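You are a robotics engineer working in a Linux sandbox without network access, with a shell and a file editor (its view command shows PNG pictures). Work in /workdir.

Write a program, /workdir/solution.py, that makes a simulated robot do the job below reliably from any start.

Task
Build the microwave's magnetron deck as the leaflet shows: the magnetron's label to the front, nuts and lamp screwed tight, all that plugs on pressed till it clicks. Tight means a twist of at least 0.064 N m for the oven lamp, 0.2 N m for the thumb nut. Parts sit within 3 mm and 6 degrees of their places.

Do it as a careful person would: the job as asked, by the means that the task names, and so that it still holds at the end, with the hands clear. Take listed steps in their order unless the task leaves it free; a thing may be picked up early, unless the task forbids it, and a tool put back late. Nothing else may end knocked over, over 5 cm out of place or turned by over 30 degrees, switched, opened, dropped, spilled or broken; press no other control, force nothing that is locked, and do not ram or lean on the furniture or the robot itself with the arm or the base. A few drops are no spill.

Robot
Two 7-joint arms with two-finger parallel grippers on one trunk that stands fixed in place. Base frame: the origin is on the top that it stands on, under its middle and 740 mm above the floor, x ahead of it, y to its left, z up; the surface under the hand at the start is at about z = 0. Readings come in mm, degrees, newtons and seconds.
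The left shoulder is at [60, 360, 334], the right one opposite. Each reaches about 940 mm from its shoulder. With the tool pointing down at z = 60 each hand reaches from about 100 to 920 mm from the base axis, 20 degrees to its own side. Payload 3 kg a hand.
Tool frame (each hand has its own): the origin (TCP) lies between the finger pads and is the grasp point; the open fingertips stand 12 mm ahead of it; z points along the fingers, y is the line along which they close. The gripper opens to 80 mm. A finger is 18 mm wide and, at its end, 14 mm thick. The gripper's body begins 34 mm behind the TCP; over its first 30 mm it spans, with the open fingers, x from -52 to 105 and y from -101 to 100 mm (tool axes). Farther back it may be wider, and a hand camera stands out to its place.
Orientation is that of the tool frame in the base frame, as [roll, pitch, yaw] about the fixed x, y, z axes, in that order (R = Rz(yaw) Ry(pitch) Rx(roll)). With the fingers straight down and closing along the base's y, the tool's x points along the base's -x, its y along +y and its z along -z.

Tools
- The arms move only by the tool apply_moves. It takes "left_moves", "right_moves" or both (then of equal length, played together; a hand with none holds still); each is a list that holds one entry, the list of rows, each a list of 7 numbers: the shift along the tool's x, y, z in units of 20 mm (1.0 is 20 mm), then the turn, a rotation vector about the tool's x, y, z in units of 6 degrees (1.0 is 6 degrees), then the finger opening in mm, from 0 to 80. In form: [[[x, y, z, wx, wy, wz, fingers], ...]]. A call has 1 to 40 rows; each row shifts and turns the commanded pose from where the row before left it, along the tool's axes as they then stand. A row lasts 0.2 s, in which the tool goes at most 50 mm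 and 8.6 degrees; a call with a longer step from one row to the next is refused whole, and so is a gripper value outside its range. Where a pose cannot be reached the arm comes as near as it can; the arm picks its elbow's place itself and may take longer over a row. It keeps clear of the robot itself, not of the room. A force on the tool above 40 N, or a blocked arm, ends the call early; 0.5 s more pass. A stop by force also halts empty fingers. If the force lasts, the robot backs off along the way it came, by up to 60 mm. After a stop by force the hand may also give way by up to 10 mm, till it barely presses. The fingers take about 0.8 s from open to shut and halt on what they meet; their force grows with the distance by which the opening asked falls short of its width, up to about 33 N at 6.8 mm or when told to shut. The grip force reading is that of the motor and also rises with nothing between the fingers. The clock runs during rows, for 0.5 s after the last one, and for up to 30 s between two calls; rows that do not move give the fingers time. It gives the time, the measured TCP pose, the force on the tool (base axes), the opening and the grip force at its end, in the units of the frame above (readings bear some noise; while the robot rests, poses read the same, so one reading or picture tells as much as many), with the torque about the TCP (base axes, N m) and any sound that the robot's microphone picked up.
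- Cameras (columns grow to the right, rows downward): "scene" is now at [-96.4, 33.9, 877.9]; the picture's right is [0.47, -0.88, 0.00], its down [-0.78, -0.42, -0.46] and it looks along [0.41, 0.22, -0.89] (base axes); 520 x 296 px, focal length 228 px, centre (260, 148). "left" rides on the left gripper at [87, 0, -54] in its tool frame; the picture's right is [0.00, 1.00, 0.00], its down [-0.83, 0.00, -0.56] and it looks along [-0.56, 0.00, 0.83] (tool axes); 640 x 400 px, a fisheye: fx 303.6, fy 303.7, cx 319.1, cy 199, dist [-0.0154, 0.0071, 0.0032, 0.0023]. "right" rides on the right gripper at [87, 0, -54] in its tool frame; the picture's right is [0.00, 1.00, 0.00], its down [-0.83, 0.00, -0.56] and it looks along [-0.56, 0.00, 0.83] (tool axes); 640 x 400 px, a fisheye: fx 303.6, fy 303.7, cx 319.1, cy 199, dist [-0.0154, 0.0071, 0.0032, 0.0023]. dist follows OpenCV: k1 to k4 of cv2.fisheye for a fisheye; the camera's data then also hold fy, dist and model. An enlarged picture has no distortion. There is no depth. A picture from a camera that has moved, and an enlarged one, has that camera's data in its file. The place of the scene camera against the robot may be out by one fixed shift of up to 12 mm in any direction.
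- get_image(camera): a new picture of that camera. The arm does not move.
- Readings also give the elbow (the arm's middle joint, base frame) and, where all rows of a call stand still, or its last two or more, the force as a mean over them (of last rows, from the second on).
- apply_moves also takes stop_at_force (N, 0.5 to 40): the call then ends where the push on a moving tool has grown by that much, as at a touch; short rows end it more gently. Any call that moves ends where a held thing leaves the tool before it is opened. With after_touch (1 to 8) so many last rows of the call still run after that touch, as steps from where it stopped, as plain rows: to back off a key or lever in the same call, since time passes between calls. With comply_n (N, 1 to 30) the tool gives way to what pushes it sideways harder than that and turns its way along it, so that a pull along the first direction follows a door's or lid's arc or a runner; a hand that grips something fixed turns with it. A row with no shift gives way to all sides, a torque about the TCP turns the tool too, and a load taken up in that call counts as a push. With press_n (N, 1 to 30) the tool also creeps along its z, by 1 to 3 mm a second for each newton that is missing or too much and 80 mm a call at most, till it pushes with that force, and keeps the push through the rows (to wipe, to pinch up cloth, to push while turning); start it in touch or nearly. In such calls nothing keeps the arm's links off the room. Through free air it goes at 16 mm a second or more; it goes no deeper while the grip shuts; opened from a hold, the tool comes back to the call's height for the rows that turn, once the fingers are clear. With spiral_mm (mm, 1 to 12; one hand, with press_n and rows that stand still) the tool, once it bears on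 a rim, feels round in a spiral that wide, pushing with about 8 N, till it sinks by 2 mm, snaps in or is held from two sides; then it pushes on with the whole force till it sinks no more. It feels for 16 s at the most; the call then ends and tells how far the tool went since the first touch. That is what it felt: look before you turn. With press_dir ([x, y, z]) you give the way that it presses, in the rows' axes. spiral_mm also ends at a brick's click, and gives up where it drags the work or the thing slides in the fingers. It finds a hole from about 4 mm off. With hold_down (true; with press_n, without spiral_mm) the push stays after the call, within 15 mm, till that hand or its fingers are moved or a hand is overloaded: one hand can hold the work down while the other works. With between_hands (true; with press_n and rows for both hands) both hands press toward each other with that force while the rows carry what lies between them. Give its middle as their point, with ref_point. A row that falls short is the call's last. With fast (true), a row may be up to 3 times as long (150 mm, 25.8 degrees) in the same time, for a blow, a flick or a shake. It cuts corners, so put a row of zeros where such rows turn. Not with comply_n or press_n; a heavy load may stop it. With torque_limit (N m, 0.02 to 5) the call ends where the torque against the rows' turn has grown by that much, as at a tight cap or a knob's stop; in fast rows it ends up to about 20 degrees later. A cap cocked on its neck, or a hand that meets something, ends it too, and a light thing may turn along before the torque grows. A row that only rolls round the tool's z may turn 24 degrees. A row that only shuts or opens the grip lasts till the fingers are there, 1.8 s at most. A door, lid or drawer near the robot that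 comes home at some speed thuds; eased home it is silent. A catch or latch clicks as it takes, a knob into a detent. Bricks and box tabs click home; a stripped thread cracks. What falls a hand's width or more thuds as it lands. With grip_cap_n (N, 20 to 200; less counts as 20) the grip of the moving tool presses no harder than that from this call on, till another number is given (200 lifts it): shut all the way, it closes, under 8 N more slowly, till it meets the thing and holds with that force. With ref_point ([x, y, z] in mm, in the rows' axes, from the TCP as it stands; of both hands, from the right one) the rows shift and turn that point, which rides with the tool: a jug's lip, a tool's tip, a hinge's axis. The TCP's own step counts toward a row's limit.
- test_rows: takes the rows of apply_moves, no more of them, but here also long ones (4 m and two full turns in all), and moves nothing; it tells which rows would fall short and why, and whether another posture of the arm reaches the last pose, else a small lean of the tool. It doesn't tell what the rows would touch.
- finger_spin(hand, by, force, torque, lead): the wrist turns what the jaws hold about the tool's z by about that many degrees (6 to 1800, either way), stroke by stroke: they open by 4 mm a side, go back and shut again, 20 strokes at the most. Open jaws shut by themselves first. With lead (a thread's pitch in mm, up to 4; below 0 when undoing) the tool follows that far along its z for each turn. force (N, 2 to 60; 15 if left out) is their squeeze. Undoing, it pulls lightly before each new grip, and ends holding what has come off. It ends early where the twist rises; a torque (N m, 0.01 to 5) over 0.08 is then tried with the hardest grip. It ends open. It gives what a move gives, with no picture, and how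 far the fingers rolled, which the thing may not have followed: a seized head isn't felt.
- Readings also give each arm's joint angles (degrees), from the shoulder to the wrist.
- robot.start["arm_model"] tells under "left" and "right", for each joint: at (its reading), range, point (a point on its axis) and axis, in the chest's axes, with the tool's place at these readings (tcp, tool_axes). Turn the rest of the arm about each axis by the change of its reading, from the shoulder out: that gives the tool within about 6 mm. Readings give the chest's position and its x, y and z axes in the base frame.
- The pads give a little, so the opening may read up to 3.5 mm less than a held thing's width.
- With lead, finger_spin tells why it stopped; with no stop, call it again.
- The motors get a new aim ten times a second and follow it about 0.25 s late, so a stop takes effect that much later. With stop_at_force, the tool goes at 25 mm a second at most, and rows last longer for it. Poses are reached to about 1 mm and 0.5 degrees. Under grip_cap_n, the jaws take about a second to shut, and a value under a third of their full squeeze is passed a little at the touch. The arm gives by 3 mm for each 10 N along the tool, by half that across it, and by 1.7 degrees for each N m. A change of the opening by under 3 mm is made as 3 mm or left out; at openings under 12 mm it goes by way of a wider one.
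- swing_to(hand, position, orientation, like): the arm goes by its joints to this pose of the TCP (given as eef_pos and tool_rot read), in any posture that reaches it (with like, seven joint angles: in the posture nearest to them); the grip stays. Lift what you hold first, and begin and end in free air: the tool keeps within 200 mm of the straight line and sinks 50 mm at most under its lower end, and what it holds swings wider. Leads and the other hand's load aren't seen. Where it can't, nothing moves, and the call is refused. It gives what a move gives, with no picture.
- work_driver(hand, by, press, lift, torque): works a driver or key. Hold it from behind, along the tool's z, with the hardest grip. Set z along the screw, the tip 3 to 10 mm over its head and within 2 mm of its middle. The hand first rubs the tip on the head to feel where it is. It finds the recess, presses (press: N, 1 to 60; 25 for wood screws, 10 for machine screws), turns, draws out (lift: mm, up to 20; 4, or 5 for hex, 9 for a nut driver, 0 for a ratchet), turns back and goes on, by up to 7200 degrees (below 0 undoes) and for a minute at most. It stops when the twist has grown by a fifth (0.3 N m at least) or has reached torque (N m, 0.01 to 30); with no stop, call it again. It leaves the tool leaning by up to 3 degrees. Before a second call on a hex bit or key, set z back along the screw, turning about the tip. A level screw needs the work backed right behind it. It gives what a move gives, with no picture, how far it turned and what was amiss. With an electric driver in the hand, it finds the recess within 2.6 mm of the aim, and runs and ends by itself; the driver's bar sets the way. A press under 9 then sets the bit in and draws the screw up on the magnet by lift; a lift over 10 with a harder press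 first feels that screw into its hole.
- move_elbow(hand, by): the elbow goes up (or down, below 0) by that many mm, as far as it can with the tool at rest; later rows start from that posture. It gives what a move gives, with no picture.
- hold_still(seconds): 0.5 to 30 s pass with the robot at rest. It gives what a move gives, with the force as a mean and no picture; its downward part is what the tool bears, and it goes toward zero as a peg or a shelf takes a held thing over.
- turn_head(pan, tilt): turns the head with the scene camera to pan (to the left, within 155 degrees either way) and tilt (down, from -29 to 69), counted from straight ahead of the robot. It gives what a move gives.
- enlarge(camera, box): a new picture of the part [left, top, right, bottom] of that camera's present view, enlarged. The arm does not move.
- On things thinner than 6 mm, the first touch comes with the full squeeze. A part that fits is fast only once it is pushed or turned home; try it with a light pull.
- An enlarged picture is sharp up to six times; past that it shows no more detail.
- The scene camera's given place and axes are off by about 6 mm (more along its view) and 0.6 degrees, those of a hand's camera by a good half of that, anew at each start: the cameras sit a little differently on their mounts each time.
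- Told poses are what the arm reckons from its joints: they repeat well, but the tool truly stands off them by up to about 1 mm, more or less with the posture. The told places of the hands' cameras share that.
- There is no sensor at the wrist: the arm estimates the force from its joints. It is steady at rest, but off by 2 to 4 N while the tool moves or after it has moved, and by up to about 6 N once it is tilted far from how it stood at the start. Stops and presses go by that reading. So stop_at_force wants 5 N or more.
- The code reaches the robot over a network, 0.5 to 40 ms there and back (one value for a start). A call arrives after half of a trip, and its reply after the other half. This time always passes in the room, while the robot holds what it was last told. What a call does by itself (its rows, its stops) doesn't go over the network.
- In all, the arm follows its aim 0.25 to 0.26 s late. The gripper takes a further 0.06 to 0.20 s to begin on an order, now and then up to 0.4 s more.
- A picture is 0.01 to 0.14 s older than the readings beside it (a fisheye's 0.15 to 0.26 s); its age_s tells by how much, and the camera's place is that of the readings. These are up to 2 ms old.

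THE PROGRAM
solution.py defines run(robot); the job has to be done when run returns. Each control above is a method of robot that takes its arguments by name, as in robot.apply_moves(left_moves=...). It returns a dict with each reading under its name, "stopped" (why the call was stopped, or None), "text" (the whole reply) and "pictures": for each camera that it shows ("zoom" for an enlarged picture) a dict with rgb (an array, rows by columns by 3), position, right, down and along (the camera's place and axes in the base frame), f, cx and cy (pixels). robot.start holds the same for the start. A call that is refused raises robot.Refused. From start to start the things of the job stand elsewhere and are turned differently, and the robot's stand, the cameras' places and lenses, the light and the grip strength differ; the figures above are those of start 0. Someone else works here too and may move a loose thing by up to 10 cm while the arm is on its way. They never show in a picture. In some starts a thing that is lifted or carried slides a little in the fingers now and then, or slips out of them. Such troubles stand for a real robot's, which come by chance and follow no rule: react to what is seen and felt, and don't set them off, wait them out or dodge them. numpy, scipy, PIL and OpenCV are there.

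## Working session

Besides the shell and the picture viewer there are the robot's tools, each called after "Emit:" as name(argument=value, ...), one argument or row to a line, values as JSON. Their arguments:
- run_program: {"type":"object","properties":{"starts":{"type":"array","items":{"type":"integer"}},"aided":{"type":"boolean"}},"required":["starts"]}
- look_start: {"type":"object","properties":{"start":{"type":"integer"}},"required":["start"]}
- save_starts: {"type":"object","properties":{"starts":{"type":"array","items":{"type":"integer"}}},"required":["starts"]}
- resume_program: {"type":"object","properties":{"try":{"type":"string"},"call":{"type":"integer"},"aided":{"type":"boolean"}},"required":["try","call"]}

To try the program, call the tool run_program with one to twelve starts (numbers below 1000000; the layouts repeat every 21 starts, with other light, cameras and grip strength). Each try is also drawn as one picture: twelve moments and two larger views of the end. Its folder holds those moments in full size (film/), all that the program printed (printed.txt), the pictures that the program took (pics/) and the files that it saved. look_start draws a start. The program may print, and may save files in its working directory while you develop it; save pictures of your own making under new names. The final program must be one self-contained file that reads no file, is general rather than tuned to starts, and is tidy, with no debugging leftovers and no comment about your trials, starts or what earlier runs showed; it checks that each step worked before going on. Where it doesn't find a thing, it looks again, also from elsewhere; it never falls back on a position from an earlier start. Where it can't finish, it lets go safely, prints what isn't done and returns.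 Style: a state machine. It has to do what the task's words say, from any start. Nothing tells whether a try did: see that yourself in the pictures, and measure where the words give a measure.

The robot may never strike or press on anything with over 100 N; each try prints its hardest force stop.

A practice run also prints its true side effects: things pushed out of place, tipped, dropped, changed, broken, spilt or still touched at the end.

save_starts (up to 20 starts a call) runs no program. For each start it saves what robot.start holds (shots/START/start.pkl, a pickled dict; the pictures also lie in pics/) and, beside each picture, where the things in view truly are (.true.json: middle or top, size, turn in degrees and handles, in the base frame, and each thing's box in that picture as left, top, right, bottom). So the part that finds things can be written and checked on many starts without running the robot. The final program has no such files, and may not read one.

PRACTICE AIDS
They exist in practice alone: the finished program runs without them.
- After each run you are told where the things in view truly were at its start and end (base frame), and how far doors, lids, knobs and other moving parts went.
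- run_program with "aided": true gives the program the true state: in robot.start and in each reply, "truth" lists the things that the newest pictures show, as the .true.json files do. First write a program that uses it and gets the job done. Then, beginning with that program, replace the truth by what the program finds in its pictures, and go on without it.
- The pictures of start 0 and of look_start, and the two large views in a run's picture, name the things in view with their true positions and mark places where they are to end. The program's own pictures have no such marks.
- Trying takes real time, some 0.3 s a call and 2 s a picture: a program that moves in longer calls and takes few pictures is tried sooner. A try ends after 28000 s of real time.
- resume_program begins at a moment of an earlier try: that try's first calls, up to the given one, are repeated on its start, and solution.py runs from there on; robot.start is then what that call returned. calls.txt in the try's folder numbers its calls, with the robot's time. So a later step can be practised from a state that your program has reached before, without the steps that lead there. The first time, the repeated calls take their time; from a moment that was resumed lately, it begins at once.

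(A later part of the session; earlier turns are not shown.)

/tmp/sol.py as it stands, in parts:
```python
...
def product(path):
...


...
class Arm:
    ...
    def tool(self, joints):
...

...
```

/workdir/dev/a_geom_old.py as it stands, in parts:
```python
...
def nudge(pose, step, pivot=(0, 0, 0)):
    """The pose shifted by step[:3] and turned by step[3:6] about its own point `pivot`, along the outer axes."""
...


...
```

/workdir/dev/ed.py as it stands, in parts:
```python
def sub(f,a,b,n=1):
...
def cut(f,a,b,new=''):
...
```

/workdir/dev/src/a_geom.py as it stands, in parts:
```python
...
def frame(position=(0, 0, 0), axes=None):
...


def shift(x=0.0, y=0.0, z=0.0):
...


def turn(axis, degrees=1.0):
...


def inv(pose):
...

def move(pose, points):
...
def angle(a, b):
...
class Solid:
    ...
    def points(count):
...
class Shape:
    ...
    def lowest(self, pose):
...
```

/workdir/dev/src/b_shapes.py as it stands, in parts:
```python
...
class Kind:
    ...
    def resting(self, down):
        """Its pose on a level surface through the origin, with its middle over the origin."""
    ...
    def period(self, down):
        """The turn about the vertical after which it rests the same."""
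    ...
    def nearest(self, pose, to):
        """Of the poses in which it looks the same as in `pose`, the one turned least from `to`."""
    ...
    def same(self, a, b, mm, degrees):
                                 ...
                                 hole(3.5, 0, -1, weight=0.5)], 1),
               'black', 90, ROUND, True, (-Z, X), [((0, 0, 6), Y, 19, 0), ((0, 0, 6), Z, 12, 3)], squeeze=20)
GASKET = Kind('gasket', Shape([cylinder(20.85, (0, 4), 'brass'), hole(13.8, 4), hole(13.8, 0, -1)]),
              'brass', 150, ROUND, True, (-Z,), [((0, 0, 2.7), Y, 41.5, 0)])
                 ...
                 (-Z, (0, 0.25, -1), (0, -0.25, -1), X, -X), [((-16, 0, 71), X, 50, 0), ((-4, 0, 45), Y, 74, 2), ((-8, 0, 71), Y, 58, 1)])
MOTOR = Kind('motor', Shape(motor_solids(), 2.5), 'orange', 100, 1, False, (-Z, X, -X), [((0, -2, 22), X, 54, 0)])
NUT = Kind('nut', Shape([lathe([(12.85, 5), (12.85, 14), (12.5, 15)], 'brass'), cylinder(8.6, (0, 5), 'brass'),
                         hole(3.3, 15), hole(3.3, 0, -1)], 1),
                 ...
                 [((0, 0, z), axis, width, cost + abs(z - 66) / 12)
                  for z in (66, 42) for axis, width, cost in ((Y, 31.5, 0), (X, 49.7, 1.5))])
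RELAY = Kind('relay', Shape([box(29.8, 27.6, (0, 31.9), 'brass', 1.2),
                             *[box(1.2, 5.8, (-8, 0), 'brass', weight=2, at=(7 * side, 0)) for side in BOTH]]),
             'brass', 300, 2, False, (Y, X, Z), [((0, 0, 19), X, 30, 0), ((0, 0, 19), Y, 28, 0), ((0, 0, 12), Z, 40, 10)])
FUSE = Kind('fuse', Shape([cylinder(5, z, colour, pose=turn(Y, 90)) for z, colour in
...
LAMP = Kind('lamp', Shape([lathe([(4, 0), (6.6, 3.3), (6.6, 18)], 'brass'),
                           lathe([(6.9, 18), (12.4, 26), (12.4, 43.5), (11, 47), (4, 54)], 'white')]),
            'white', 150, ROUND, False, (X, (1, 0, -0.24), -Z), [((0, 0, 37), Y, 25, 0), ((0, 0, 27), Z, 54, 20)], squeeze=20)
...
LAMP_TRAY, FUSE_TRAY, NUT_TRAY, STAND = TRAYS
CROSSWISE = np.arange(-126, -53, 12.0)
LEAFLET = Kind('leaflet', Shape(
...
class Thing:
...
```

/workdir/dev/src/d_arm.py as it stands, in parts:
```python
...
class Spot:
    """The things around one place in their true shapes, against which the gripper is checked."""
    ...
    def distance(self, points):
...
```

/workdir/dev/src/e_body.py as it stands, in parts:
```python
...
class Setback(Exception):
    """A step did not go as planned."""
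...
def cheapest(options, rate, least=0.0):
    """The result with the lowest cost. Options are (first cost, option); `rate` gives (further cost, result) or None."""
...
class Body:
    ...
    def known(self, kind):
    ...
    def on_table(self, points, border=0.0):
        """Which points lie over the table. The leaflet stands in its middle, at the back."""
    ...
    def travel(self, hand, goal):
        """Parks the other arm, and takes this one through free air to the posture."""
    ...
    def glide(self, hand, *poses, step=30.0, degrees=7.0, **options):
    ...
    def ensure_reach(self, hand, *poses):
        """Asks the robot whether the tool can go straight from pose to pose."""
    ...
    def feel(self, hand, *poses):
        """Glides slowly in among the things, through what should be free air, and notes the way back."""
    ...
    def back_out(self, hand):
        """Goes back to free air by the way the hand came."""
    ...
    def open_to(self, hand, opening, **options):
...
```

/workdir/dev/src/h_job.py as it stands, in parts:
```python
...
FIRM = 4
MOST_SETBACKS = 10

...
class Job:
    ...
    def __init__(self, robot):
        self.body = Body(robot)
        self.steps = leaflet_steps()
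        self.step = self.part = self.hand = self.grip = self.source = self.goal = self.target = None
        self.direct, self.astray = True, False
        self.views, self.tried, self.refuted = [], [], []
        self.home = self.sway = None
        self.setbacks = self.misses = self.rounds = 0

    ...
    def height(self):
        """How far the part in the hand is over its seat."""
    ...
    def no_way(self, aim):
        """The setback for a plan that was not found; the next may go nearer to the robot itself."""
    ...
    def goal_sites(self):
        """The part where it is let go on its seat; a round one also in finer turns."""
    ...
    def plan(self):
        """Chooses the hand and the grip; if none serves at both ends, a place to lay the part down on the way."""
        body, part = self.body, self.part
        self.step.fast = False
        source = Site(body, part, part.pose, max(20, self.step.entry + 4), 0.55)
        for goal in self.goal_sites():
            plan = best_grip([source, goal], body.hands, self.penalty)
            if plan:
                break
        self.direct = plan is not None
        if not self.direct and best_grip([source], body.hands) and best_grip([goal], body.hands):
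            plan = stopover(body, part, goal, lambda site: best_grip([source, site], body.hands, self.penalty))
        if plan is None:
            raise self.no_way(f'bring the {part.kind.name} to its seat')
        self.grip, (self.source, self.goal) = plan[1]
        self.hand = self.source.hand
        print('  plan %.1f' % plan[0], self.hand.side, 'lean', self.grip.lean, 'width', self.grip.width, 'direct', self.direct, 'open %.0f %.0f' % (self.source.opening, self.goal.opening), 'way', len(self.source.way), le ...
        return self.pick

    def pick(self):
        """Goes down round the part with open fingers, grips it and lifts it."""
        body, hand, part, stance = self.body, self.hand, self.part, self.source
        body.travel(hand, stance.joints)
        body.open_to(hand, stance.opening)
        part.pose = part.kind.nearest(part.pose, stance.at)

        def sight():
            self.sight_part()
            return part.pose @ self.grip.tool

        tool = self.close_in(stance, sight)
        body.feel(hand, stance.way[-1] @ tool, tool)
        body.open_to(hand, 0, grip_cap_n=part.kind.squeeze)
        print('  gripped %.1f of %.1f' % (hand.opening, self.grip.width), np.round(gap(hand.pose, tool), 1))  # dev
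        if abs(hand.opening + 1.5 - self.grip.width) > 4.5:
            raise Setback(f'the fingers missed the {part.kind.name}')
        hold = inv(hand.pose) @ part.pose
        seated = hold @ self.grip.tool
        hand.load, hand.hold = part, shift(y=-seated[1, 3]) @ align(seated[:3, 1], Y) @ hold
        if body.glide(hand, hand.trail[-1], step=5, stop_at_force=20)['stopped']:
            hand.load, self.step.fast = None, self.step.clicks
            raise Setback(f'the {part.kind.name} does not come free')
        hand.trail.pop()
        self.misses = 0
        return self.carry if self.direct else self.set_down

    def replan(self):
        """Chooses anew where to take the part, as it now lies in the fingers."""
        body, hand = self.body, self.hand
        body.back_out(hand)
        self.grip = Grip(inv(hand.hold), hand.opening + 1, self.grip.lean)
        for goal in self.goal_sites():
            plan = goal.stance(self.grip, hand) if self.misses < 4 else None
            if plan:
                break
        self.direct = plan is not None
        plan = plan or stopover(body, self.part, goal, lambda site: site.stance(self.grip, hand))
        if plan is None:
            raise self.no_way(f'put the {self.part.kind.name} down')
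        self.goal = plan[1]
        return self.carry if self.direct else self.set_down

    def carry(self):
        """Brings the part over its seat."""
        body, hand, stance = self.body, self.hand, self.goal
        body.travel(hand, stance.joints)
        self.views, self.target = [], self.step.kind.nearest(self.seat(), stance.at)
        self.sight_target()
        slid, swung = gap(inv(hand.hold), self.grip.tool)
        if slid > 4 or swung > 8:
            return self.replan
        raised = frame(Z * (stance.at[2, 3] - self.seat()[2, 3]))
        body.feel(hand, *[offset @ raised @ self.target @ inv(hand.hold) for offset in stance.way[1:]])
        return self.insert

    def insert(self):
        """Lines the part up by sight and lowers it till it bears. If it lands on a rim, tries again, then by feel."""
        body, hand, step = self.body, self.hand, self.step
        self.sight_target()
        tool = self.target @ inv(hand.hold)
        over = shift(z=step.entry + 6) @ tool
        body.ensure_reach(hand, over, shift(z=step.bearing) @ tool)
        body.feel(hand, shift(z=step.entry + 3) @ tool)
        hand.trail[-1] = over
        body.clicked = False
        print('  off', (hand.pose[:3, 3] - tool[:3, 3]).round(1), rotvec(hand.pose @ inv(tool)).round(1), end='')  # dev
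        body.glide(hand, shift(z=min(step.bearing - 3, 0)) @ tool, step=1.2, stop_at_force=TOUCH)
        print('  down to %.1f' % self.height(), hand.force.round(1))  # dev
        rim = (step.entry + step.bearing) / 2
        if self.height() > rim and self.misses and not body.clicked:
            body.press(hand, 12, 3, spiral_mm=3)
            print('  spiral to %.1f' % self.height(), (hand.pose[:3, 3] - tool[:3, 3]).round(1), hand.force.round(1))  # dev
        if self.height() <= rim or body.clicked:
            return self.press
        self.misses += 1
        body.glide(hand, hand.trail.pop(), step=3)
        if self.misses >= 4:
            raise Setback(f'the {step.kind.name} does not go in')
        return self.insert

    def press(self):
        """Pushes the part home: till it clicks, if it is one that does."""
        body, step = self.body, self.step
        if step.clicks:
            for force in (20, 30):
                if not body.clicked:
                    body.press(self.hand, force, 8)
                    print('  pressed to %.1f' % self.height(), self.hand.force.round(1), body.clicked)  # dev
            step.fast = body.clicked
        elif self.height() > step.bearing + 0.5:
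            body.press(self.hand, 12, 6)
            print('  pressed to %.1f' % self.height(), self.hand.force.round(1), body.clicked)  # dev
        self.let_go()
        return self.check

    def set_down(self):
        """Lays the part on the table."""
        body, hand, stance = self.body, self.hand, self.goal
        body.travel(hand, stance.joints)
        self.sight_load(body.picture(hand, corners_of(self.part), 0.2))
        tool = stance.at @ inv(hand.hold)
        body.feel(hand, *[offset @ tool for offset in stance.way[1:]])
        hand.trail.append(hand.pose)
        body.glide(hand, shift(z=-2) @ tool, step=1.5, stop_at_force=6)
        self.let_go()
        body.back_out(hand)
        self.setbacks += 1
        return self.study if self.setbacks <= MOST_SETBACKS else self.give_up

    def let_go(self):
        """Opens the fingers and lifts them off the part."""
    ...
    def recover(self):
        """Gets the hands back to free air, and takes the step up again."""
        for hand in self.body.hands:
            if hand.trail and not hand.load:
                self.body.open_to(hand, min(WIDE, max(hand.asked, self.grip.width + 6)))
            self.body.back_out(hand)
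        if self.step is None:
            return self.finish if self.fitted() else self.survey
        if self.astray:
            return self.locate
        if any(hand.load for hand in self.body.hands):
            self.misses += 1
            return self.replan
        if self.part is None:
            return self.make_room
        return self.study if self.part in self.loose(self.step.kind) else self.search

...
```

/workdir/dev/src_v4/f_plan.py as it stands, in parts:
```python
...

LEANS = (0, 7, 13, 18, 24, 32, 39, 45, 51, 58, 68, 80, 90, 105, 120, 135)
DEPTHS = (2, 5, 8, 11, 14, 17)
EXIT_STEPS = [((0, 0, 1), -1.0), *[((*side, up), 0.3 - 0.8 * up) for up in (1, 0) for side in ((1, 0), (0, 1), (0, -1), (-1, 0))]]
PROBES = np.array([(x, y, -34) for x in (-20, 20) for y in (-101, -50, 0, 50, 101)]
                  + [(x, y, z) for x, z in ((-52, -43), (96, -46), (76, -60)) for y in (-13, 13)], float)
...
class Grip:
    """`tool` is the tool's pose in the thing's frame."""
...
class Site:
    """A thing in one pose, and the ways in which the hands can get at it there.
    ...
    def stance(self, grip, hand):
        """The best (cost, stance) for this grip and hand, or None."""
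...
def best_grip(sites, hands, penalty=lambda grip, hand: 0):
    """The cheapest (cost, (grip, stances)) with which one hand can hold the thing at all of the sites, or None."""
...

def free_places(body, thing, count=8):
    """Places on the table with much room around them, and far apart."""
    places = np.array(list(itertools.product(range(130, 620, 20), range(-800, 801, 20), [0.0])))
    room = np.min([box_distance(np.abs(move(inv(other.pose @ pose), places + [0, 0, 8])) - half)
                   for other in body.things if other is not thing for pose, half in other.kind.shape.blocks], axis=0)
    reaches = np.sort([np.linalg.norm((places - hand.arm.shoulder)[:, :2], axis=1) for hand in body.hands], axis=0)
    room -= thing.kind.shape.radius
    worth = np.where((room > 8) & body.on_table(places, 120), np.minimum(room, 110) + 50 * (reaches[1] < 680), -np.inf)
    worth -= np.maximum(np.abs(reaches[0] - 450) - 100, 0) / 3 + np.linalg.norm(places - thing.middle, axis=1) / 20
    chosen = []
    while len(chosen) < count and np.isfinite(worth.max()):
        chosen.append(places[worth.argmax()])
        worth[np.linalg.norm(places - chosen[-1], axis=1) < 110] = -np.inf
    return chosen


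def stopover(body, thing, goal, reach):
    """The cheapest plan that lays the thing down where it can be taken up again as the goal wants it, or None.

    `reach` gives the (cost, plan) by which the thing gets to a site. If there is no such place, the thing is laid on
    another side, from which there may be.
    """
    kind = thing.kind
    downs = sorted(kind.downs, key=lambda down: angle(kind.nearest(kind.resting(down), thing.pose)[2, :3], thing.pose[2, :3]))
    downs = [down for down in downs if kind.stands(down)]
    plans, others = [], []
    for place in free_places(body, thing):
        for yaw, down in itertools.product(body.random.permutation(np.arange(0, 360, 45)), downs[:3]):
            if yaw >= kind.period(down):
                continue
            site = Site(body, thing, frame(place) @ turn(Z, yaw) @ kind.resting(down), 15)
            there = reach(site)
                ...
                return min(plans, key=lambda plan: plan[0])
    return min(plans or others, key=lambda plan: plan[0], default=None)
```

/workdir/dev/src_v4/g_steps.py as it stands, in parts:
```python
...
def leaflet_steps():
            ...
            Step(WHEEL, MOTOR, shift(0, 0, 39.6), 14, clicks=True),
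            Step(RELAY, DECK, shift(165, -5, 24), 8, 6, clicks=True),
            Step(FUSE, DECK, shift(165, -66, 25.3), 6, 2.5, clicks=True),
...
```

```bash
cd /workdir/runs; for k in 23 24 26 27 28 30 32 36 37 38; do echo "== $k"; grep -A3 -E '^(plan|insert|press) 13' 026_start$k/log.txt | grep -E 'plan [0-9]+\.[0-9]|down to|spiral|pressed|SETB' | sed -e 's/\[v[0-9]*\]//g' | cut -c1-150 | head -14; done
```

```text
== 23
  plan 27.0 right lean 135 width 30 direct False open 44 44 way 2 2
  plan 14.9 right lean 58 width 30 direct True open 44 44 way 2 3
  off [-0.2 -0.2 10.8] [0.3 0.  0.3]  down to 7.6 [-1.6 -1.8  0.2]
  off [-0.1  0.3 11.6] [-0.1  0.3 -0.2]  down to 7.5 [-2.1  0.2  0. ]
  spiral to 2.8 [ 0.1 -0.2  2.4] [-1.1 -1.2  0.7]
  pressed to -0.6 [-2.4 -4.3 21.1] True
== 24
  plan 16.4 left lean 58 width 30 direct True open 44 44 way 2 3
  off [-0.5 -0.3 11.2] [-0.1 -0.1 -0.3]  down to 7.4 [3.3 0.9 1.5]
  off [ 0.5 -0.3 11.2] [ 0.  -0.1  0. ]  down to 7.4 [ 4.7 -0.8  1.3]
  spiral to 6.3 [-2.6 -1.2  6.2] [ 1.9 -2.2  9. ]
  pressed to 6.1 [-0.3  1.7 19.3] False
  pressed to -2.5 [ 0.3  1.4 21.6] False
  plan 26.1 right lean 135 width 28 direct False open 42 42 way 2 2
  plan 32.0 left lean -58 width 40 direct False open 54 54 way 2 2
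  plan 31.8 left lean 80 width 40 direct False open 54 54 way 2 2
  plan 32.4 right lean 80 width 40 direct False open 54 54 way 2 2
  plan 23.0 right lean 13 width 40 direct False open 54 54 way 2 2
  plan 24.0 left lean 13 width 40 direct False open 54 54 way 2 2
  plan 24.2 left lean -7 width 40 direct False open 54 54 way 2 2
  plan 24.6 right lean 13 width 40 direct False open 54 54 way 2 2
== 26
  plan 28.0 right lean -80 width 30 direct False open 44 44 way 2 2
  plan 18.2 right lean 58 width 30 direct True open 44 44 way 2 2
  off [ 0.  -0.1 10.4] [-0.1 -0.1  0.1]  down to 5.8 [-0.3  3.3  3.9]
  pressed to -0.3 [-1.6  2.5 12.9] True
== 27
  plan 11.1 left lean 58 width 30 direct True open 44 44 way 2 2
  off [-0.8  0.2 11.2] [-0.1 -0.2  0. ]  down to 1.4 [-0.3 -0.4  2.8]
  pressed to 1.3 [-1.7  3.1 18.6] False
  pressed to 0.3 [-2.3  5.7 30.2] False
  plan 19.2 left lean -120 width 28 direct False open 42 42 way 2 2
  plan 8.6 right lean -45 width 28 direct True open 42 42 way 2 2
  off [-0.3  0.1 10.3] [ 0.3 -0.4 -0.1]  down to 6.5 [-3.2 -0.1  0.4]
  pressed to -1.6 [-5.4 -7.1 19.8] True
== 28
  plan 20.7 left lean 80 width 30 direct False open 44 44 way 2 2
  plan 11.8 left lean 58 width 30 direct True open 44 44 way 2 2
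  off [-0.4 -0.7 11. ] [-0. -0. -0.]  down to 8.5 [-0.7  0.8 -2.9]
  off [-0.3 -0.2 11.1] [-0.4 -0.1  0.4]  down to 8.4 [-0.2 -0.2 -1.1]
  spiral to 4.6 [-3.9  0.5  4.3] [-0.2  1.1 -1.4]
  pressed to 2.2 [-2.   6.7 18.9] False
  pressed to 2.2 [-2.3  9.7 28.5] False
  plan 3.1 left lean 7 width 28 direct True open 42 42 way 2 2
  off [ 0.5 -0.4 10.7] [0.1 0.3 0. ]  down to 6.3 [1.4 0.1 0.6]
  pressed to 0.1 [ 0.2  8.5 19.5] True
== 30
== 32
== 36
  plan 13.5 left lean 58 width 30 direct True open 44 44 way 2 2
  off [-0.1  1.  10.1] [ 0.1  0.1 -0. ]  down to 6.9 [ 1.9 -3.  -0.1]
  pressed to 0.6 [-0.1  2.1 17.9] True
== 37
  plan 14.4 right lean 58 width 30 direct True open 44 44 way 2 2
  off [-0.2 -0.2 11.2] [-0.1 -0.2 -0.3]  down to 7.2 [-1.3  3.9  0.7]
  off [-0.2 -0.2 11.2] [-0.1  0.3 -0.2]  down to 7.6 [-1.   2.7  1.3]
  spiral to 2.2 [-1.1 -1.1  1.8] [0.2 5.9 0.9]
  pressed to 1.0 [-2.7 -0.2 20. ] False
  pressed to 0.7 [-3.3 -1.8 29.2] False
  plan 2.0 right lean 0 width 28 direct True open 42 42 way 2 2
  off [ 0.4 -0.8 11.2] [-0.2 -0.   0.2]  down to 6.8 [-1.5 -0.5  2.5]
  pressed to 0.3 [-1.9 -2.9 18.8] True
== 38
  plan 14.8 right lean 58 width 30 direct True open 44 44 way 2 2
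  off [-0.1 -0.3 10.8] [-0.   0.2  0. ]  down to 6.5 [ 1.8 -2.4 -0.1]
  pressed to 0.4 [ 1.4 -7.3 20. ] True
```

```bash
cd /workdir/runs; for k in 23 24 26 27 28 30 32 36 37 38; do echo "== $k $(tail -2 026_start$k/log.txt | tr '\n' ' ' | cut -c1-150)"; grep -E 'SETBACK' 026_start$k/log.txt | cut -c9-60 | sort | uniq -c | sort -rn | head -6; done; cat /workdir/dev/src/a_geom.py | grep -nE '^(def|class) |^    def '
```

```text
== 23 Not done: lamp end t=3231.50 real 4969 cpu 699 
== 24 Not done: relay, fuse, capacitor, boot, lamp end t=2630.20 real 3947 cpu 410 
      6 the relay is not where it was
      4 the fingers missed the relay
      1 the relay does not sit right
      1 the part slipped out of the fingers
      1 the motor is not where it was
      1 the gasket is not where it was
== 26 The magnetron deck is built. end t=2550.50 real 4074 cpu 275 
== 27 The magnetron deck is built. end t=2618.50 real 4194 cpu 284 
      1 the relay does not sit right
== 28 The magnetron deck is built. end t=2878.90 real 4458 cpu 349 
      3 there is no way to bring the grommet to its seat
      2 the part slipped out of the fingers
      1 the relay does not sit right
      1 the arm did not get there: None
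      1 right hand would fall short: row 4 (row 4: the arm w
      1 left hand would fall short: row 1, 2 (row 1: the arm
== 30 Not done: gasket, magnetron, motor, nut, nut, nut, nut, lid, cutout, duct, wheel, relay, fuse, capacitor, boot, lamp end t=386.70 real 672 cpu 83 
     10 there is no way to put the gasket down
      1 left hand would fall short: row 1 (row 1: joint 1, 4
== 32 Not done: grommet, gasket, magnetron, motor, nut, nut, nut, nut, lid, cutout, duct, wheel, relay, fuse, capacitor, boot, lamp end t=613.20 real 931 cp
      5 there is no way to bring the grommet to its seat
      3 right hand would fall short: row 4, 5 (row 4: the ar
      3 left hand would fall short: row 1, 2 (row 1: the arm
      2 the grommet is not where it was
== 36 The magnetron deck is built. end t=2656.20 real 4114 cpu 271 
      1 the hand met something
== 37 The magnetron deck is built. end t=3405.80 real 5452 cpu 640 
      7 the hand met something
      2 the grommet is not where it was
      1 the relay does not sit right
== 38 Not done: capacitor, boot, lamp end t=2479.80 real 3870 cpu 341 
     10 there is no way to bring the capacitor to its seat
      2 the grommet is not where it was
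      1 the hand met something
      1 the capacitor is not where it was
21:def unit(v):
26:def frame(position=(0, 0, 0), axes=None):
34:def shift(x=0.0, y=0.0, z=0.0):
38:def turn(axis, degrees=1.0):
42:def inv(pose):
46:def move(pose, points):
50:def rotvec(pose):
54:def angle(a, b):
58:def gap(a, b):
64:def blend(a, b, share):
68:def align(a, b):
80:class Solid:
83:    def __init__(self, points, colour=None, rounding=0.0, weight=1.0, coarse=None):
92:    def distance(self, points):
95:    def blocks(self, eye, points, slack):
105:def span(size):
109:def box(x, y, z, colour=None, rounding=0.0, weight=1.0, at=(0, 0)):
115:def lathe(profile, colour=None, at=(0, 0), weight=1.0, stretch=(0, 0), scale=(1, 1), pose=np.eye(4)):
117:    def points(count):
126:def cylinder(radius, z, colour=None, **more):
130:def joined(first, second):
136:def hole(radius, z, facing=1, colour=None, **more):
141:def patch(x, y, z, facing=1, colour=None, **more):
146:def hull_edges(points):
155:class Shape:
158:    def __init__(self, solids, spacing=1.5, blocks=None):
170:    def distance(self, points, within=np.inf):
179:    def lowest(self, pose):
182:    def hides(self, eye, points, slack=0.25, owner=None):
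197:    def edges(self):
213:    def wires(self):
220:    def outline(self):
230:    def faces(self):
249:    def contour(self, eye):
```

```bash
cd /workdir/runs; for k in 27 37 28; do echo "== $k"; awk '/^(plan|study) 13/{f=1} /^study 14/{f=0} f' 026_start$k/log.txt | cut -c1-210 | grep -vE '^    next|^settle' | sed -e 's/ real [0-9]* cpu [0-9]*//' | awk '/^pick/{n++} n>='$([ $k = 28 ] && echo 2 || echo 1)'' | head -24; done
```

```text
== 27
pick 13 relay t=1961.20
  [v145]  part 0.73 share 1.00 [ 0.4 -0.3 -0.1] [0.5 0.2]
  [v146]  part 0.62 share 1.00 [ 0.  -0.1 -0.1] [0.1 0.2]
  gripped 29.4 of 30.0 [0.7 0.4]
carry 13 relay t=1975.30
  [v147]  in hand 0.72 (0.72, next 0.54) [ 0.4  0.7 -0.2] [0.4 2.  0.2]  base 0.74 0.75 w21 [ 0.8 -0.3  0. ] [-0.   -0.    0.05]
insert 13 relay t=1985.00
  [v148]  in hand 0.71 (0.71, next 0.57) [ 0.2  0.1 -0.1] [ 0.   0.7 -0. ]  base 0.77 0.77 w33 [ 0.9 -0.3 -0.1] [0.01 0.   0.07]
  off [-0.8  0.2 11.2] [-0.1 -0.2  0. ]  down to 1.4 [-0.3 -0.4  2.8]
press 13 relay t=1990.10
  pressed to 1.3 [-1.7  3.1 18.6] False
  pressed to 0.3 [-2.3  5.7 30.2] False
check 13 relay t=1997.70
  [v149]  [v150]  check 0.72 share 1.00  base 0.64 0.64 w170 [ 1.  -0.4  0.6] [-0.02  0.03  0.08]
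  verdict [0.1 0.3 0.5] [ 1.4 -0.2  0.4] False
  TRUE [321. -41.  44.] yaw -88.0 tilt 180 mine [ 0.2 -0.6 -7.3] yaw -88
  at [310.8 -42.2 121.6] [-1.5  0.1 -0.3]
SETBACK the relay does not sit right
recover 13 relay t=2001.70
study 13 relay t=2001.70
  [v151]  [v152]  study 0.69 [  6.9 178.5] [320. -41.  44.] [-0.  0. -1.]
  TRUE [321. -41.  44.] yaw -88.0 tilt 180 mine [-0.8  0.2 -0.5] yaw -88
plan 13 relay t=2017.60
  plan 19.2 left lean -120 width 28 direct False open 42 42 way 2 2
== 37
pick 13 relay t=2670.70
  [v178]  part 0.68 share 1.00 [-2.3  1.9  0.3] [3.  0.7]
  [v179]  part 0.67 share 1.00 [0.2 0.2 0.1] [0.3 0.3]
  gripped 29.2 of 30.0 [0.6 0.4]
carry 13 relay t=2696.40
  [v180]  in hand 0.83 (0.83, next 0.52) [ 0.2  0.4 -0.3] [ 0.3 -1.6 -0. ]  base 0.80 0.86 w17 [-1.   0.5 -0. ] [0.   0.01 0.02]
insert 13 relay t=2710.80
  [v181]  in hand 0.78 (0.78, next 0.53) [-0.3  0.4 -0.1] [ 0.1 -0.   0.1]  base 0.56 0.63 w33 [-1.2  0.4 -0. ] [0.01 0.01 0.02]
  off [-0.2 -0.2 11.2] [-0.1 -0.2 -0.3]  down to 7.2 [-1.3  3.9  0.7]
insert 13 relay t=2716.40
  [v182]  in hand 0.78 (0.78, next 0.51) [ 0.2 -0.1  0.2] [ 0.2 -0.   0.1]  base 0.62 0.67 w46 [-1.2  0.3 -0.1] [0.02 0.01 0.04]
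  off [-0.2 -0.2 11.2] [-0.1  0.3 -0.2]  down to 7.6 [-1.   2.7  1.3]
  spiral to 2.2 [-1.1 -1.1  1.8] [0.2 5.9 0.9]
press 13 relay t=2729.70
  pressed to 1.0 [-2.7 -0.2 20. ] False
  pressed to 0.7 [-3.3 -1.8 29.2] False
check 13 relay t=2736.90
  [v183]  [v184]  check 0.72 share 1.00  base 0.71 0.71 w208 [-1.1  0.4 -0.4] [0.05 0.03 0.15]
  verdict [ 0.2 -1.1  1.6] [ 1.6  0.4 -0.2] False
  TRUE [329.  50.  37.] yaw 89.0 tilt 5 mine [-1.  -0.4  0.6] yaw -91
  at [318.3  50.1 125.5] [-1.9  4.5 -1.5]
SETBACK the relay does not sit right
recover 13 relay t=2741.10
study 13 relay t=2741.10
== 28
pick 13 relay t=2314.70
  [v171]  part 0.70 share 1.00 [-0.6  0.   0.5] [0.7 0.1]
  [v172]  part 0.67 share 1.00 [ 0.1 -0.1  0.1] [0.2 0.5]
  gripped 29.4 of 30.0 [0.8 0.5]
carry 13 relay t=2329.30
  [v173]  in hand 0.79 (0.79, next 0.59) [-0.  -0.5 -0.9] [-0.  -4.3 -0.2]  base 0.83 0.83 w20 [-0.3  0.6 -0.1] [ 0.01  0.   -0.01]
insert 13 relay t=2343.20
  [v174]  in hand 0.78 (0.78, next 0.55) [ 0.4 -0.4 -0.2] [-0.2 -0.3 -0.1]  base 0.84 0.84 w34 [-0.3  0.5 -0.2] [ 0.02  0.01 -0.01]
  off [-0.4 -0.7 11. ] [-0. -0. -0.]  down to 8.5 [-0.7  0.8 -2.9]
insert 13 relay t=2347.90
  [v175]  in hand 0.76 (0.76, next 0.50) [0.1 0.2 0.1] [-0.1  0.   0.1]  base 0.82 0.83 w48 [-0.3  0.5 -0.1] [ 0.01  0.02 -0.01]
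  off [-0.3 -0.2 11.1] [-0.4 -0.1  0.4]  down to 8.4 [-0.2 -0.2 -1.1]
  spiral to 4.6 [-3.9  0.5  4.3] [-0.2  1.1 -1.4]
press 13 relay t=2360.50
  pressed to 2.2 [-2.   6.7 18.9] False
  pressed to 2.2 [-2.3  9.7 28.5] False
check 13 relay t=2367.60
  [v176]  [v177]  check 0.62 share 1.00  base 0.68 0.67 w190 [-0.5  0.6  0.8] [-0.07  0.04 -0.02]
  verdict [ 0.3 -2.9  1.9] [ 2.3 -0.5  0.1] False
  TRUE [ 247. -129.   38.] yaw 83.0 tilt 7 mine [-2.2  0.8  0.8] yaw -97
  at [ 239.  -127.2  123.3] [-1.1 -1.  -2.4]
SETBACK the relay does not sit right
recover 13 relay t=2371.70
study 13 relay t=2371.70
```

```bash
cd /workdir/runs; for i in 9 10 12 14 16; do echo "== step $i"; for k in 23 24 26 27 28 36 37 38; do awk -v i=$i '/^[a-z_]+ [0-9]+ /{s=$2} s==i' 026_start$k/log.txt | grep -E 'plan [0-9]+\.[0-9].*True|down to|spiral|pressed' | sed -E -e 's/.*lean (-?[0-9]+) width ([0-9.]+).*/L\1 W\2/' -e 's/.*down to (-?[0-9.]+).*/d\1/' -e 's/.*spiral to (-?[0-9.]+).*/s\1/' -e 's/.*pressed to (-?[0-9.]+) \[.* (-?[0-9.]+) ?\] (.).*/p\1@\2\3/' | tr '\n' ' '; echo; done; done
```

```text
== step 9
L0 W16 d7.7 d1.3 p-0.1@21.1T 
L-13 W16 d0.8 p-0.5@21.3T 
L0 W16 d7.1 d-0.2 
L13 W16 d7.6 d0.9 p-0.5@20.7T 
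L0 W16 d1.0 p-0.3@22.1T 
L0 W16 d1.1 p-0.3@19.2T 
L24 W16 d1.3 p0.0@17.T 
L0 W40 d1.8 p0.3@18.7T 
== step 10
L-51 W19 d4.7 d5.4 s0.2 
L-45 W19 d4.6 d4.5 s1.8 p0.3@19.1T 
L51 W19 d3.2 p-1.3@19.1T 
L80 W19 d0.7 p-0.8@18.4T 
L80 W19 d-0.0 p-1.0@19.6T 
L68 W19 L-68 W19 d1.6 p0.2@19.4T 
L-51 W19 d6.6 d6.8 s3.2 p2.0@20.3T 
L-45 W19 L58 W19 d-0.1 p-1.6@18.6T 
== step 12
L0 W55 d1.6 p0.1@21.T 
L32 W55 d0.4 p-0.8@18.1T 
L0 W55 d1.4 p0.1@19.5T 
L39 W55 d1.0 p-0.2@18.3T 
L32 W55 d0.3 p-0.8@19.4T 
L32 W55 d0.8 p-0.5@20.5T 
L0 W55 d1.3 p-0.1@18.2T 
L32 W55 d0.6 p0.1@22.5F p-0.6@27.3T 
== step 14
L-7 W10 d2.9 p-0.1@19.5T 

L0 W10 d2.1 p-0.4@19.9T 
L7 W10 d0.6 
L0 W10 d2.6 p0.4@19.6T 
L0 W10 d1.1 
L0 W10 d3.7 p-0.3@18.9T 
L0 W10 d3.3 p0.1@19.3T 
== step 16
L-13 W36 d2.0 p0.7@21.4T 

L-45 W36 d1.7 p0.3@19.1T 
L24 W20 d2.3 p-0.2@19.5T 
L0 W20 d11.1 d10.2 s1.3 
L0 W20 d2.9 p0.9@18.7T 
L0 W20 d9.7 d2.0 p0.8@19.8T 
```

```bash
cd /workdir/dev; cp -r src src_v5; cat > /tmp/e1.py <<'EOF'
import sys; sys.path.insert(0,'/workdir/dev')
from ed import *
# grips
sub('b_shapes.py',"(-Z, X), [((0, 0, 6), Y, 19, 0), ((0, 0, 6), Z, 12, 3)], squeeze=20)","(-Z, X),\n               [*[((x, 0, 6), Y, 19, abs(x)) for x in (0, -6.5, 6.5)], ((0, 0, 6), Z, 12, 3)], squeeze=20)")
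sub('b_shapes.py',"'orange', 100, 1, False, (-Z, X, -X), [((0, -2, 22), X, 54, 0)])","'orange', 100, 1, False, (-Z, X, -X),\n             [((0, -2, 22), X, 54, 0), ((0, 0, 20), Y, 59.5, 6)])")
sub('b_shapes.py',"for z in (66, 42) for axis","for z in (66, 42, 18) for axis")
sub('b_shapes.py',"'brass', 300, 2, False, (Y, X, Z), [((0, 0, 19), X, 30, 0), ((0, 0, 19), Y, 28, 0), ((0, 0, 12), Z, 40, 10)])","'brass', 300, 2, False, (Y, X, Z, -Z), [((0, 0, 19), X, 30, 0), ((0, 0, 19), Y, 28, 0), ((0, 0, 12), Z, 40, 20)])")
sub('f_plan.py',"90, 105, 120, 135)","90, 105, 120, 135, 150, 165, 180)")
sub('g_steps.py',"shift(165, -5, 24), 8, 6, clicks","shift(165, -5, 24), 8, 3, clicks")
sub('h_job.py',"MOST_SETBACKS = 10","MOST_SETBACKS = 14")
# insert / press
cut('h_job.py',"        rim = (step.entry + step.bearing) / 2\n","    def set_down(self):",'''        rim = (step.entry + step.bearing) / 2
        if self.height() > rim and not body.clicked:
            body.press(hand, 16 if self.misses else 12, 4)
            print('  straight to %.1f' % self.height(), (hand.pose[:3, 3] - tool[:3, 3]).round(1), hand.force.round(1))  # dev
        if self.height() > rim and not body.clicked and self.misses > 1:
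            body.press(hand, 12, 3, spiral_mm=3)
            print('  spiral to %.1f' % self.height(), (hand.pose[:3, 3] - tool[:3, 3]).round(1), hand.force.round(1))  # dev
        return self.press if self.height() <= rim or body.clicked else self.retry

    def retry(self):
        """Lifts the part off its seat for another try."""
        self.misses += 1
        self.body.glide(self.hand, self.hand.trail.pop(), step=3)
        if self.misses >= MOST_MISSES:
            raise Setback(f'the {self.step.kind.name} does not go in')
        return self.insert

    def press(self):
        """Pushes the part home: till it clicks, if it is one that does."""
        body, step = self.body, self.step
        if step.clicks:
            for force in (20, 30):
                if not body.clicked:
                    body.press(self.hand, force, 8)
                    print('  pressed to %.1f' % self.height(), self.hand.force.round(1), body.clicked)  # dev
            step.fast = body.clicked
            if not step.fast and self.misses < MOST_MISSES - 1:
                return self.retry
        elif self.height() > step.bearing + 0.5:
            body.press(self.hand, 12, 6)
            print('  pressed to %.1f' % self.height(), self.hand.force.round(1), body.clicked)  # dev
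        self.let_go()
        return self.check

''')
sub('h_job.py',"MOST_SETBACKS = 14","MOST_MISSES = 5\nMOST_SETBACKS = 14")
# replan
cut('h_job.py',"        self.grip = Grip(inv(hand.hold), hand.opening + 1, self.grip.lean)\n","    def carry(self):",'''        goals = list(self.goal_sites())
        grips = [Grip(inv(hand.hold) @ shift(z=-back), hand.opening + 1, self.grip.lean) for back in (0, 3)]
        for self.grip, goal in itertools.product(grips, goals):
            plan = goal.stance(self.grip, hand) if self.misses < MOST_MISSES else None
            if plan:
                break
        self.direct = plan is not None
        plan = plan or stopover(body, self.part, goal, lambda site: site.stance(self.grip, hand))
        if plan is None:
            raise self.no_way(f'put the {self.part.kind.name} down')
        self.goal = plan[1]
        return self.carry if self.direct else self.set_down

''')
sub('h_job.py',"if slid > 4 or swung > 8:","if slid > 4.5 or swung > 8:")
# stopover with the lamp's cup
cut('f_plan.py',"    plans, others = [], []\n","    return min(plans or others",'''    poses = [tray.pose @ LAMP_CUP for tray in body.known(LAMP_TRAY) if kind is LAMP and thing.pose[2, 2] < 0.9]
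    poses += [frame(place) @ turn(Z, yaw) @ kind.resting(down) for place in free_places(body, thing)
              for yaw in body.random.permutation(np.arange(0, 360, 45)) for down in downs[:3] if yaw < kind.period(down)]
    plans, others = [], []
    for pose in poses:
        site = Site(body, thing, pose, 20)
        there = reach(site)
        onward = there and best_grip([goal, site], body.hands)
        if there:
            same_side = angle(kind.nearest(pose, thing.pose)[2, :3], thing.pose[2, :3]) < 30
            (plans if onward else others).append((there[0] + (onward[0] if onward else 20 * same_side), there[1]))
        if len(plans) >= 3:
            break
''')
sub('b_shapes.py',"CROSSWISE =","LAMP_CUP = shift(-100, 0, 8)\nCROSSWISE =")
EOF
python3 /tmp/e1.py; sed -n '/^def stopover/,$p' src/f_plan.py; sed -n 155,265p src/a_geom.py
```

```text
def stopover(body, thing, goal, reach):
    """The cheapest plan that lays the thing down where it can be taken up again as the goal wants it, or None.

    `reach` gives the (cost, plan) by which the thing gets to a site. If there is no such place, the thing is laid on
    another side, from which there may be.
    """
    kind = thing.kind
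    downs = sorted(kind.downs, key=lambda down: angle(kind.nearest(kind.resting(down), thing.pose)[2, :3], thing.pose[2, :3]))
    downs = [down for down in downs if kind.stands(down)]
    poses = [tray.pose @ LAMP_CUP for tray in body.known(LAMP_TRAY) if kind is LAMP and thing.pose[2, 2] < 0.9]
    poses += [frame(place) @ turn(Z, yaw) @ kind.resting(down) for place in free_places(body, thing)
              for yaw in body.random.permutation(np.arange(0, 360, 45)) for down in downs[:3] if yaw < kind.period(down)]
    plans, others = [], []
    for pose in poses:
        site = Site(body, thing, pose, 20)
        there = reach(site)
        onward = there and best_grip([goal, site], body.hands)
        if there:
            same_side = angle(kind.nearest(pose, thing.pose)[2, :3], thing.pose[2, :3]) < 30
            (plans if onward else others).append((there[0] + (onward[0] if onward else 20 * same_side), there[1]))
        if len(plans) >= 3:
            break
    return min(plans or others, key=lambda plan: plan[0], default=None)


class Shape:
    """Solids with sample points along their edges and over their faces. `blocks` are rough boxes around them."""

    def __init__(self, solids, spacing=1.5, blocks=None):
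        self.solids = solids
        corners = np.vstack([s.corners + sign * s.rounding for s in solids for sign in (-1, 1)])
        self.low, self.high = corners.min(0), corners.max(0)
        self.centre = (self.low + self.high) / 2
        self.radius = np.linalg.norm(corners - self.centre, axis=1).max()
        self.corners = corners[ConvexHull(corners).vertices]
        self.centres = np.array([s.centre for s in solids])
        self.radii = np.array([s.radius for s in solids])
        self.spacing = spacing
        self.blocks = blocks or [(frame(self.centre), self.high - self.centre)]

    def distance(self, points, within=np.inf):
        """Signed distance of the points from the shape (a lower bound), cut off at `within`."""
        result = np.full(len(points), float(within))
        for solid in self.solids:
            near = ((points - solid.centre) ** 2).sum(1) < (solid.radius + within) ** 2
            if near.any():
                result[near] = np.minimum(result[near], solid.distance(points[near]))
        return result

    def lowest(self, pose):
        return min(move(pose, solid.points)[:, 2].min() - solid.rounding for solid in self.solids)

    def hides(self, eye, points, slack=0.25, owner=None):
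        """Which of the points can't be seen from `eye` for this shape."""
        hidden = np.zeros(len(points), bool)
        rays = unit(points - eye)
        offsets = self.centres - eye
        near = (offsets ** 2).sum(1) - np.maximum(rays @ offsets.T, 0) ** 2 < (self.radii - min(slack, 0)) ** 2
        for index in np.flatnonzero(near.any(0)):
            test = near[:, index] & ~hidden
            if owner is not None:
                test &= owner != index
            if test.any():
                hidden[test] = self.solids[index].blocks(eye, points[test], slack)
        return hidden

    @cached_property
    def edges(self):
        """Samples along the edges: place, direction, the two faces' normals, rounding, weight, crease, solid."""
        rows = []
        for index, solid in enumerate(self.solids):
            if not solid.weight:
                continue
            for a, b, first, second in hull_edges(solid.points):
                length = np.linalg.norm(b - a)
                count = max(1, round(length / self.spacing))
                weight = solid.weight * min(1.0, length / self.spacing)
                crease = (first @ second < 0.5) / (1 + 3 * solid.rounding)
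                rest = [*((b - a) / length), *first, *second, solid.rounding, weight, crease, index]
                rows += [[*(a + (b - a) * (k + 0.5) / count), *rest] for k in range(count)]
        return np.array(rows)

    @cached_property
    def wires(self):
        """Points along the edges of the coarse solids, for clearances."""
        return np.vstack([np.linspace(a, b, 2 + int(np.linalg.norm(b - a) / max(3.0, self.spacing)))
                          + unit(first + second) * solid.rounding
                          for solid in self.solids for a, b, first, second in hull_edges(solid.corners)])

    @cached_property
    def outline(self):
        """A few points spread over the shape's edges."""
        picked = [self.wires[np.argmax(np.linalg.norm(self.wires - self.centre, axis=1))]]
        apart = np.full(len(self.wires), np.inf)
        while apart.max() > max(10.0, self.radius / 4):
            apart = np.minimum(apart, np.linalg.norm(self.wires - picked[-1], axis=1))
            picked.append(self.wires[np.argmax(apart)])
        return np.array(picked)

    @cached_property
    def faces(self):
        """Points on the outer surface: positions, normals, and the index of the solid of each."""
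        random = np.random.default_rng(0)
        cell = (1.6 * self.spacing) ** 2
        rows = []
        for index, solid in enumerate(self.solids):
            hull = ConvexHull(solid.points)
            triangles = solid.points[hull.simplices]
            areas = np.linalg.norm(np.cross(*(triangles[:, 1:] - triangles[:, :1]).swapaxes(0, 1)), axis=1) / 2
            picked = np.searchsorted(np.cumsum(areas), np.arange(0.5, areas.sum() / cell) * cell)
            normals = hull.equations[picked, :3]
            points = np.einsum('nk,nkj->nj', random.dirichlet([1, 1, 1], len(picked)), triangles[picked])
            rows.append(np.column_stack([points + normals * solid.rounding, normals, np.full(len(picked), index)]))
        rows = np.vstack(rows)
        probes = rows[:, :3] + rows[:, 3:6] * 0.01
        buried = np.any([(s.distance(probes) < 0) & (rows[:, 6] != i) for i, s in enumerate(self.solids)], axis=0)
        rows = random.permutation(rows[~buried])
        return rows[:, :3], rows[:, 3:6], rows[:, 6].astype(int)

    def contour(self, eye):
        """Edge samples in sight from `eye`: points, tangents and weights."""
        edges = self.edges
        sight = eye - edges[:, :3]
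        first, second = (edges[:, 6:9] * sight).sum(1) > 0, (edges[:, 9:12] * sight).sum(1) > 0
        rows = np.flatnonzero((first != second) | (first & (edges[:, 14] > 0)))
        edges, sight, outline = edges[rows], sight[rows], (first != second)[rows]
        outward = unit(edges[:, 6:9] + edges[:, 9:12])
        side = np.cross(edges[:, 3:6], unit(sight))
        side_on = np.linalg.norm(side, axis=1)
        side = unit(side) * np.sign((side * outward).sum(1))[:, None]
        points = edges[:, :3] + np.where(outline[:, None], side, outward) * edges[:, 12:13]
        weights = edges[:, 13] * np.where(outline, 1.0, 0.7 * edges[:, 14]) * side_on
        keep = (side_on > 0.15) & ~self.hides(eye, points, owner=edges[:, 15])
        return points[keep], edges[keep, 3:6], weights[keep]
```

```bash
cd /workdir/dev; cat > /tmp/e2.py <<'EOF'
import sys; sys.path.insert(0,'/workdir/dev')
from ed import *
sub('f_plan.py',"    poses = [tray.pose @ LAMP_CUP for tray in body.known(LAMP_TRAY) if kind is LAMP and thing.pose[2, 2] < 0.9]\n",
"    cups = [tray.pose @ LAMP_CUP for tray in body.known(LAMP_TRAY) if kind is LAMP]\n    poses = [cup for cup in cups if not kind.same(cup, thing.pose, 10, 30)]\n")
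sub('f_plan.py',"def free_places(body, thing, count=8):",'''def best_push(body, thing):
    """How shut fingers can push the thing to where it can be gripped: (cost, (stance, tool's pose, stroke)), or None."""
    shape = thing.kind.shape
    wires, foot = move(thing.pose, shape.wires), thing.middle * [1, 1, 0] + Z * shape.lowest(thing.pose)
    others = Spot([other for other in body.things if other is not thing], thing.middle)
    feet = [hand.arm.shoulder[:2] for hand in body.hands]

    def cost(push):
        room = others.distance(move(frame(push + 3 * Z) @ thing.pose, shape.outline), table=False).min()
        apart = np.linalg.norm((foot + push)[:2] - feet, axis=1).min()
        return np.linalg.norm(push) / 50 + 4 * np.exp(-room / 30) + np.exp((200 - apart) / 40) + body.random.random()

    def rate(option):
        heading, length = option
        ahead = heading[:3, 0]
        if (not body.on_table(foot + ahead * length, 60)
                or any(others.distance(wires + ahead * gone + 2 * Z).min() < 0 for gone in range(10, length + 1, 10))):
            return None
        for degrees, half in ((0, 9), (90, 14)):
            lead_in = half - 3
            tips = Thing(STUD, frame(foot + ahead * (((wires - foot) @ ahead).min() - half - lead_in)) @ heading @ turn(Z, degrees))
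            stroke = ahead * (length + lead_in)
            plan = best_grip([Site(body, tips, tips.pose, 20), Site(body, tips, frame(stroke) @ tips.pose, 20, gone=thing)],
                             body.hands, lambda grip, hand: grip.tool[2, 3])
            if plan and best_grip([Site(body, thing, frame(ahead * length) @ thing.pose, 20, SLANT)], body.hands):
                grip, (stance, _) = plan[1]
                return 0, (stance, tips.pose @ grip.tool, stroke)
        return None

    pushes = itertools.product([turn(Z, degrees) for degrees in range(0, 360, 20)], (40, 70, 110))
    return cheapest([(cost(heading[:3, 0] * length), (heading, length)) for heading, length in pushes], rate)


def free_places(body, thing, count=8):''')
sub('f_plan.py',"DEPTHS = (2, 5, 8, 11, 14, 17)\n","DEPTHS = (2, 5, 8, 11, 14, 17)\nSLANT = 0.55\n")
sub('d_arm.py','''    def distance(self, points):
        heights = points.astype(np.float32) @ self.planes[:, :3].T + self.planes[:, 3]
        return np.maximum.reduceat(heights, self.firsts, axis=1).min(1)
''','''    def distance(self, points, table=True):
        heights = points.astype(np.float32) @ self.planes[:, :3].T + self.planes[:, 3]
        return np.maximum.reduceat(heights, self.firsts, axis=1)[:, not table:].min(1, initial=np.inf)
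''')
cut('h_job.py',"        source = Site(body, part, part.pose, max(20, self.step.entry + 4), 0.55)\n","        self.grip, (self.source, self.goal) = plan[1]",'''        source = Site(body, part, part.pose, max(20, self.step.entry + 4), SLANT)
        within_reach = best_grip([source], body.hands)
        if self.setbacks and not within_reach or len(self.tried) > 4:
            push = best_push(body, part)
            if push:
                self.goal, self.target, self.stroke = push[1]
                return self.nudge
        for goal in self.goal_sites():
            plan = within_reach and best_grip([source, goal], body.hands, self.penalty)
            if plan:
                break
        self.direct = plan is not None
        if not self.direct and within_reach and best_grip([goal], body.hands):
            plan = stopover(body, part, goal, lambda site: best_grip([source, site], body.hands, self.penalty))
        if plan is None:
            raise self.no_way(f'bring the {part.kind.name} to its seat')
''')
sub('h_job.py',"    def pick(self):",'''    def nudge(self):
        """Pushes the part with shut fingers out of a place where it can't be gripped."""
        body, stance, tool = self.body, self.goal, self.target
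        self.hand = hand = stance.hand
        self.grip, self.tried = None, []
        print('  push', hand.side, tool[:3, 3].round(), tool[:3, 2].round(2), self.stroke.round())  # dev
        body.travel(hand, stance.joints)
        body.open_to(hand, 0, grip_cap_n=20)
        body.feel(hand, *[offset @ tool for offset in stance.way[1:]], tool)
        body.ensure_reach(hand, frame(self.stroke) @ tool)
        hand.trail.append(hand.pose)
        body.glide(hand, frame(self.stroke) @ tool, step=5, stop_at_force=15)
        self.part.pose = frame((hand.pose - tool)[:3, 3] * [0.9, 0.9, 0]) @ self.part.pose
        print('  pushed', (hand.pose - tool)[:3, 3].round(1), hand.force.round())  # dev
        body.back_out(hand)
        self.setbacks += 1
        return self.study if self.setbacks <= MOST_SETBACKS else self.give_up

    def pick(self):''')
sub('h_job.py',"self.home = self.sway = None","self.home = self.sway = self.stroke = None")
sub('h_job.py',"if hand.trail and not hand.load:","if hand.trail and not hand.load and self.grip:")
EOF
python3 /tmp/e2.py; sed -i 's/,0.55)/,SLANT)/' rp.py tgrasp.py; ls /workdir/runs/026_start38/ck | tail -30 | head -8; ls /workdir/runs/026_start32/ck | head -40 | tr '\n' ' '; ls /workdir/runs/026_start23/ck | tail -62 | head -10; cat fake.py | head -60
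```

```text
182_plan_2325.80.pkl
183_recover_2325.80.pkl
184_study_2325.80.pkl
185_plan_2342.00.pkl
186_recover_2342.00.pkl
187_study_2342.00.pkl
188_plan_2363.60.pkl
189_recover_2363.60.pkl
003_make_room_101.60.pkl 004_recover_151.40.pkl 005_locate_154.20.pkl 006_recover_170.30.pkl 007_make_room_170.30.pkl 008_settle_170.30.pkl 009_choose_170.30.pkl 010_study_170.30.pkl 011_plan_195.30.pkl 012_pick_195.30.pkl 013_recover_213.10.pkl 014_study_216.00.pkl 015_recover_228.90.pkl 016_search_228.90.pkl 017_choose_239.40.pkl 018_study_239.40.pkl 019_plan_249.40.pkl 020_pick_249.40.pkl 021_carry_273.20.pkl 022_insert_285.00.pkl 023_press_294.50.pkl 024_check_297.80.pkl 025_settle_301.00.pkl 026_choose_301.00.pkl 027_study_301.00.pkl 028_plan_316.00.pkl 029_recover_316.00.pkl 030_study_316.00.pkl 031_plan_334.20.pkl 032_recover_334.20.pkl 033_study_334.20.pkl 034_plan_356.90.pkl 035_pick_356.90.pkl 036_recover_375.10.pkl 037_study_375.10.pkl 038_plan_389.30.pkl 039_pick_389.30.pkl 040_recover_407.70.pkl 041_study_407.70.pkl 042_plan_424.40.pkl 174_pick_2307.60.pkl
175_carry_2330.40.pkl
176_insert_2342.20.pkl
177_press_2350.20.pkl
178_check_2353.00.pkl
179_settle_2357.50.pkl
180_choose_2357.50.pkl
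181_study_2357.50.pkl
182_plan_2373.40.pkl
183_pick_2373.40.pkl
"""a robot without physics, to try planners offline"""
import pickle,numpy as np,json
from lib import *
class Fake:
    class Refused(Exception): pass
    def __init__(s,k):
        s.start=pickle.load(open(f'/workdir/shots/{k}/start.pkl','rb')); s.st={k:v for k,v in s.start.items() if k not in('pictures','arm_model')}; s.n=0
        d=json.load(open(f'/workdir/shots/{k}/pics/000_scene.true.json')); s.st['truth']=d['things'] if isinstance(d,dict) else d
    def swing_to(s,hand,position,orientation,like):
        s.st[hand+'_eef_pos']=position; s.st[hand+'_tool_rot']=orientation; s.st[hand+'_joint angles']=like; s.n+=1; return s.st
    def hold_still(s,seconds): return s.st
    def apply_moves(s,**k): return s.st
    def enlarge(s,camera,box):
        T=frame(s.st[camera+'_eef_pos'],Rotation.from_euler('xyz',s.st[camera+'_tool_rot'],degrees=True).as_matrix())@CAMERA
        return dict(s.st,pictures=dict(zoom=dict(rgb=np.zeros((640,640,3),np.uint8),position=T[:3,3],right=T[:3,0],down=T[:3,1],along=T[:3,2],f=600,cx=320,cy=320)))
```

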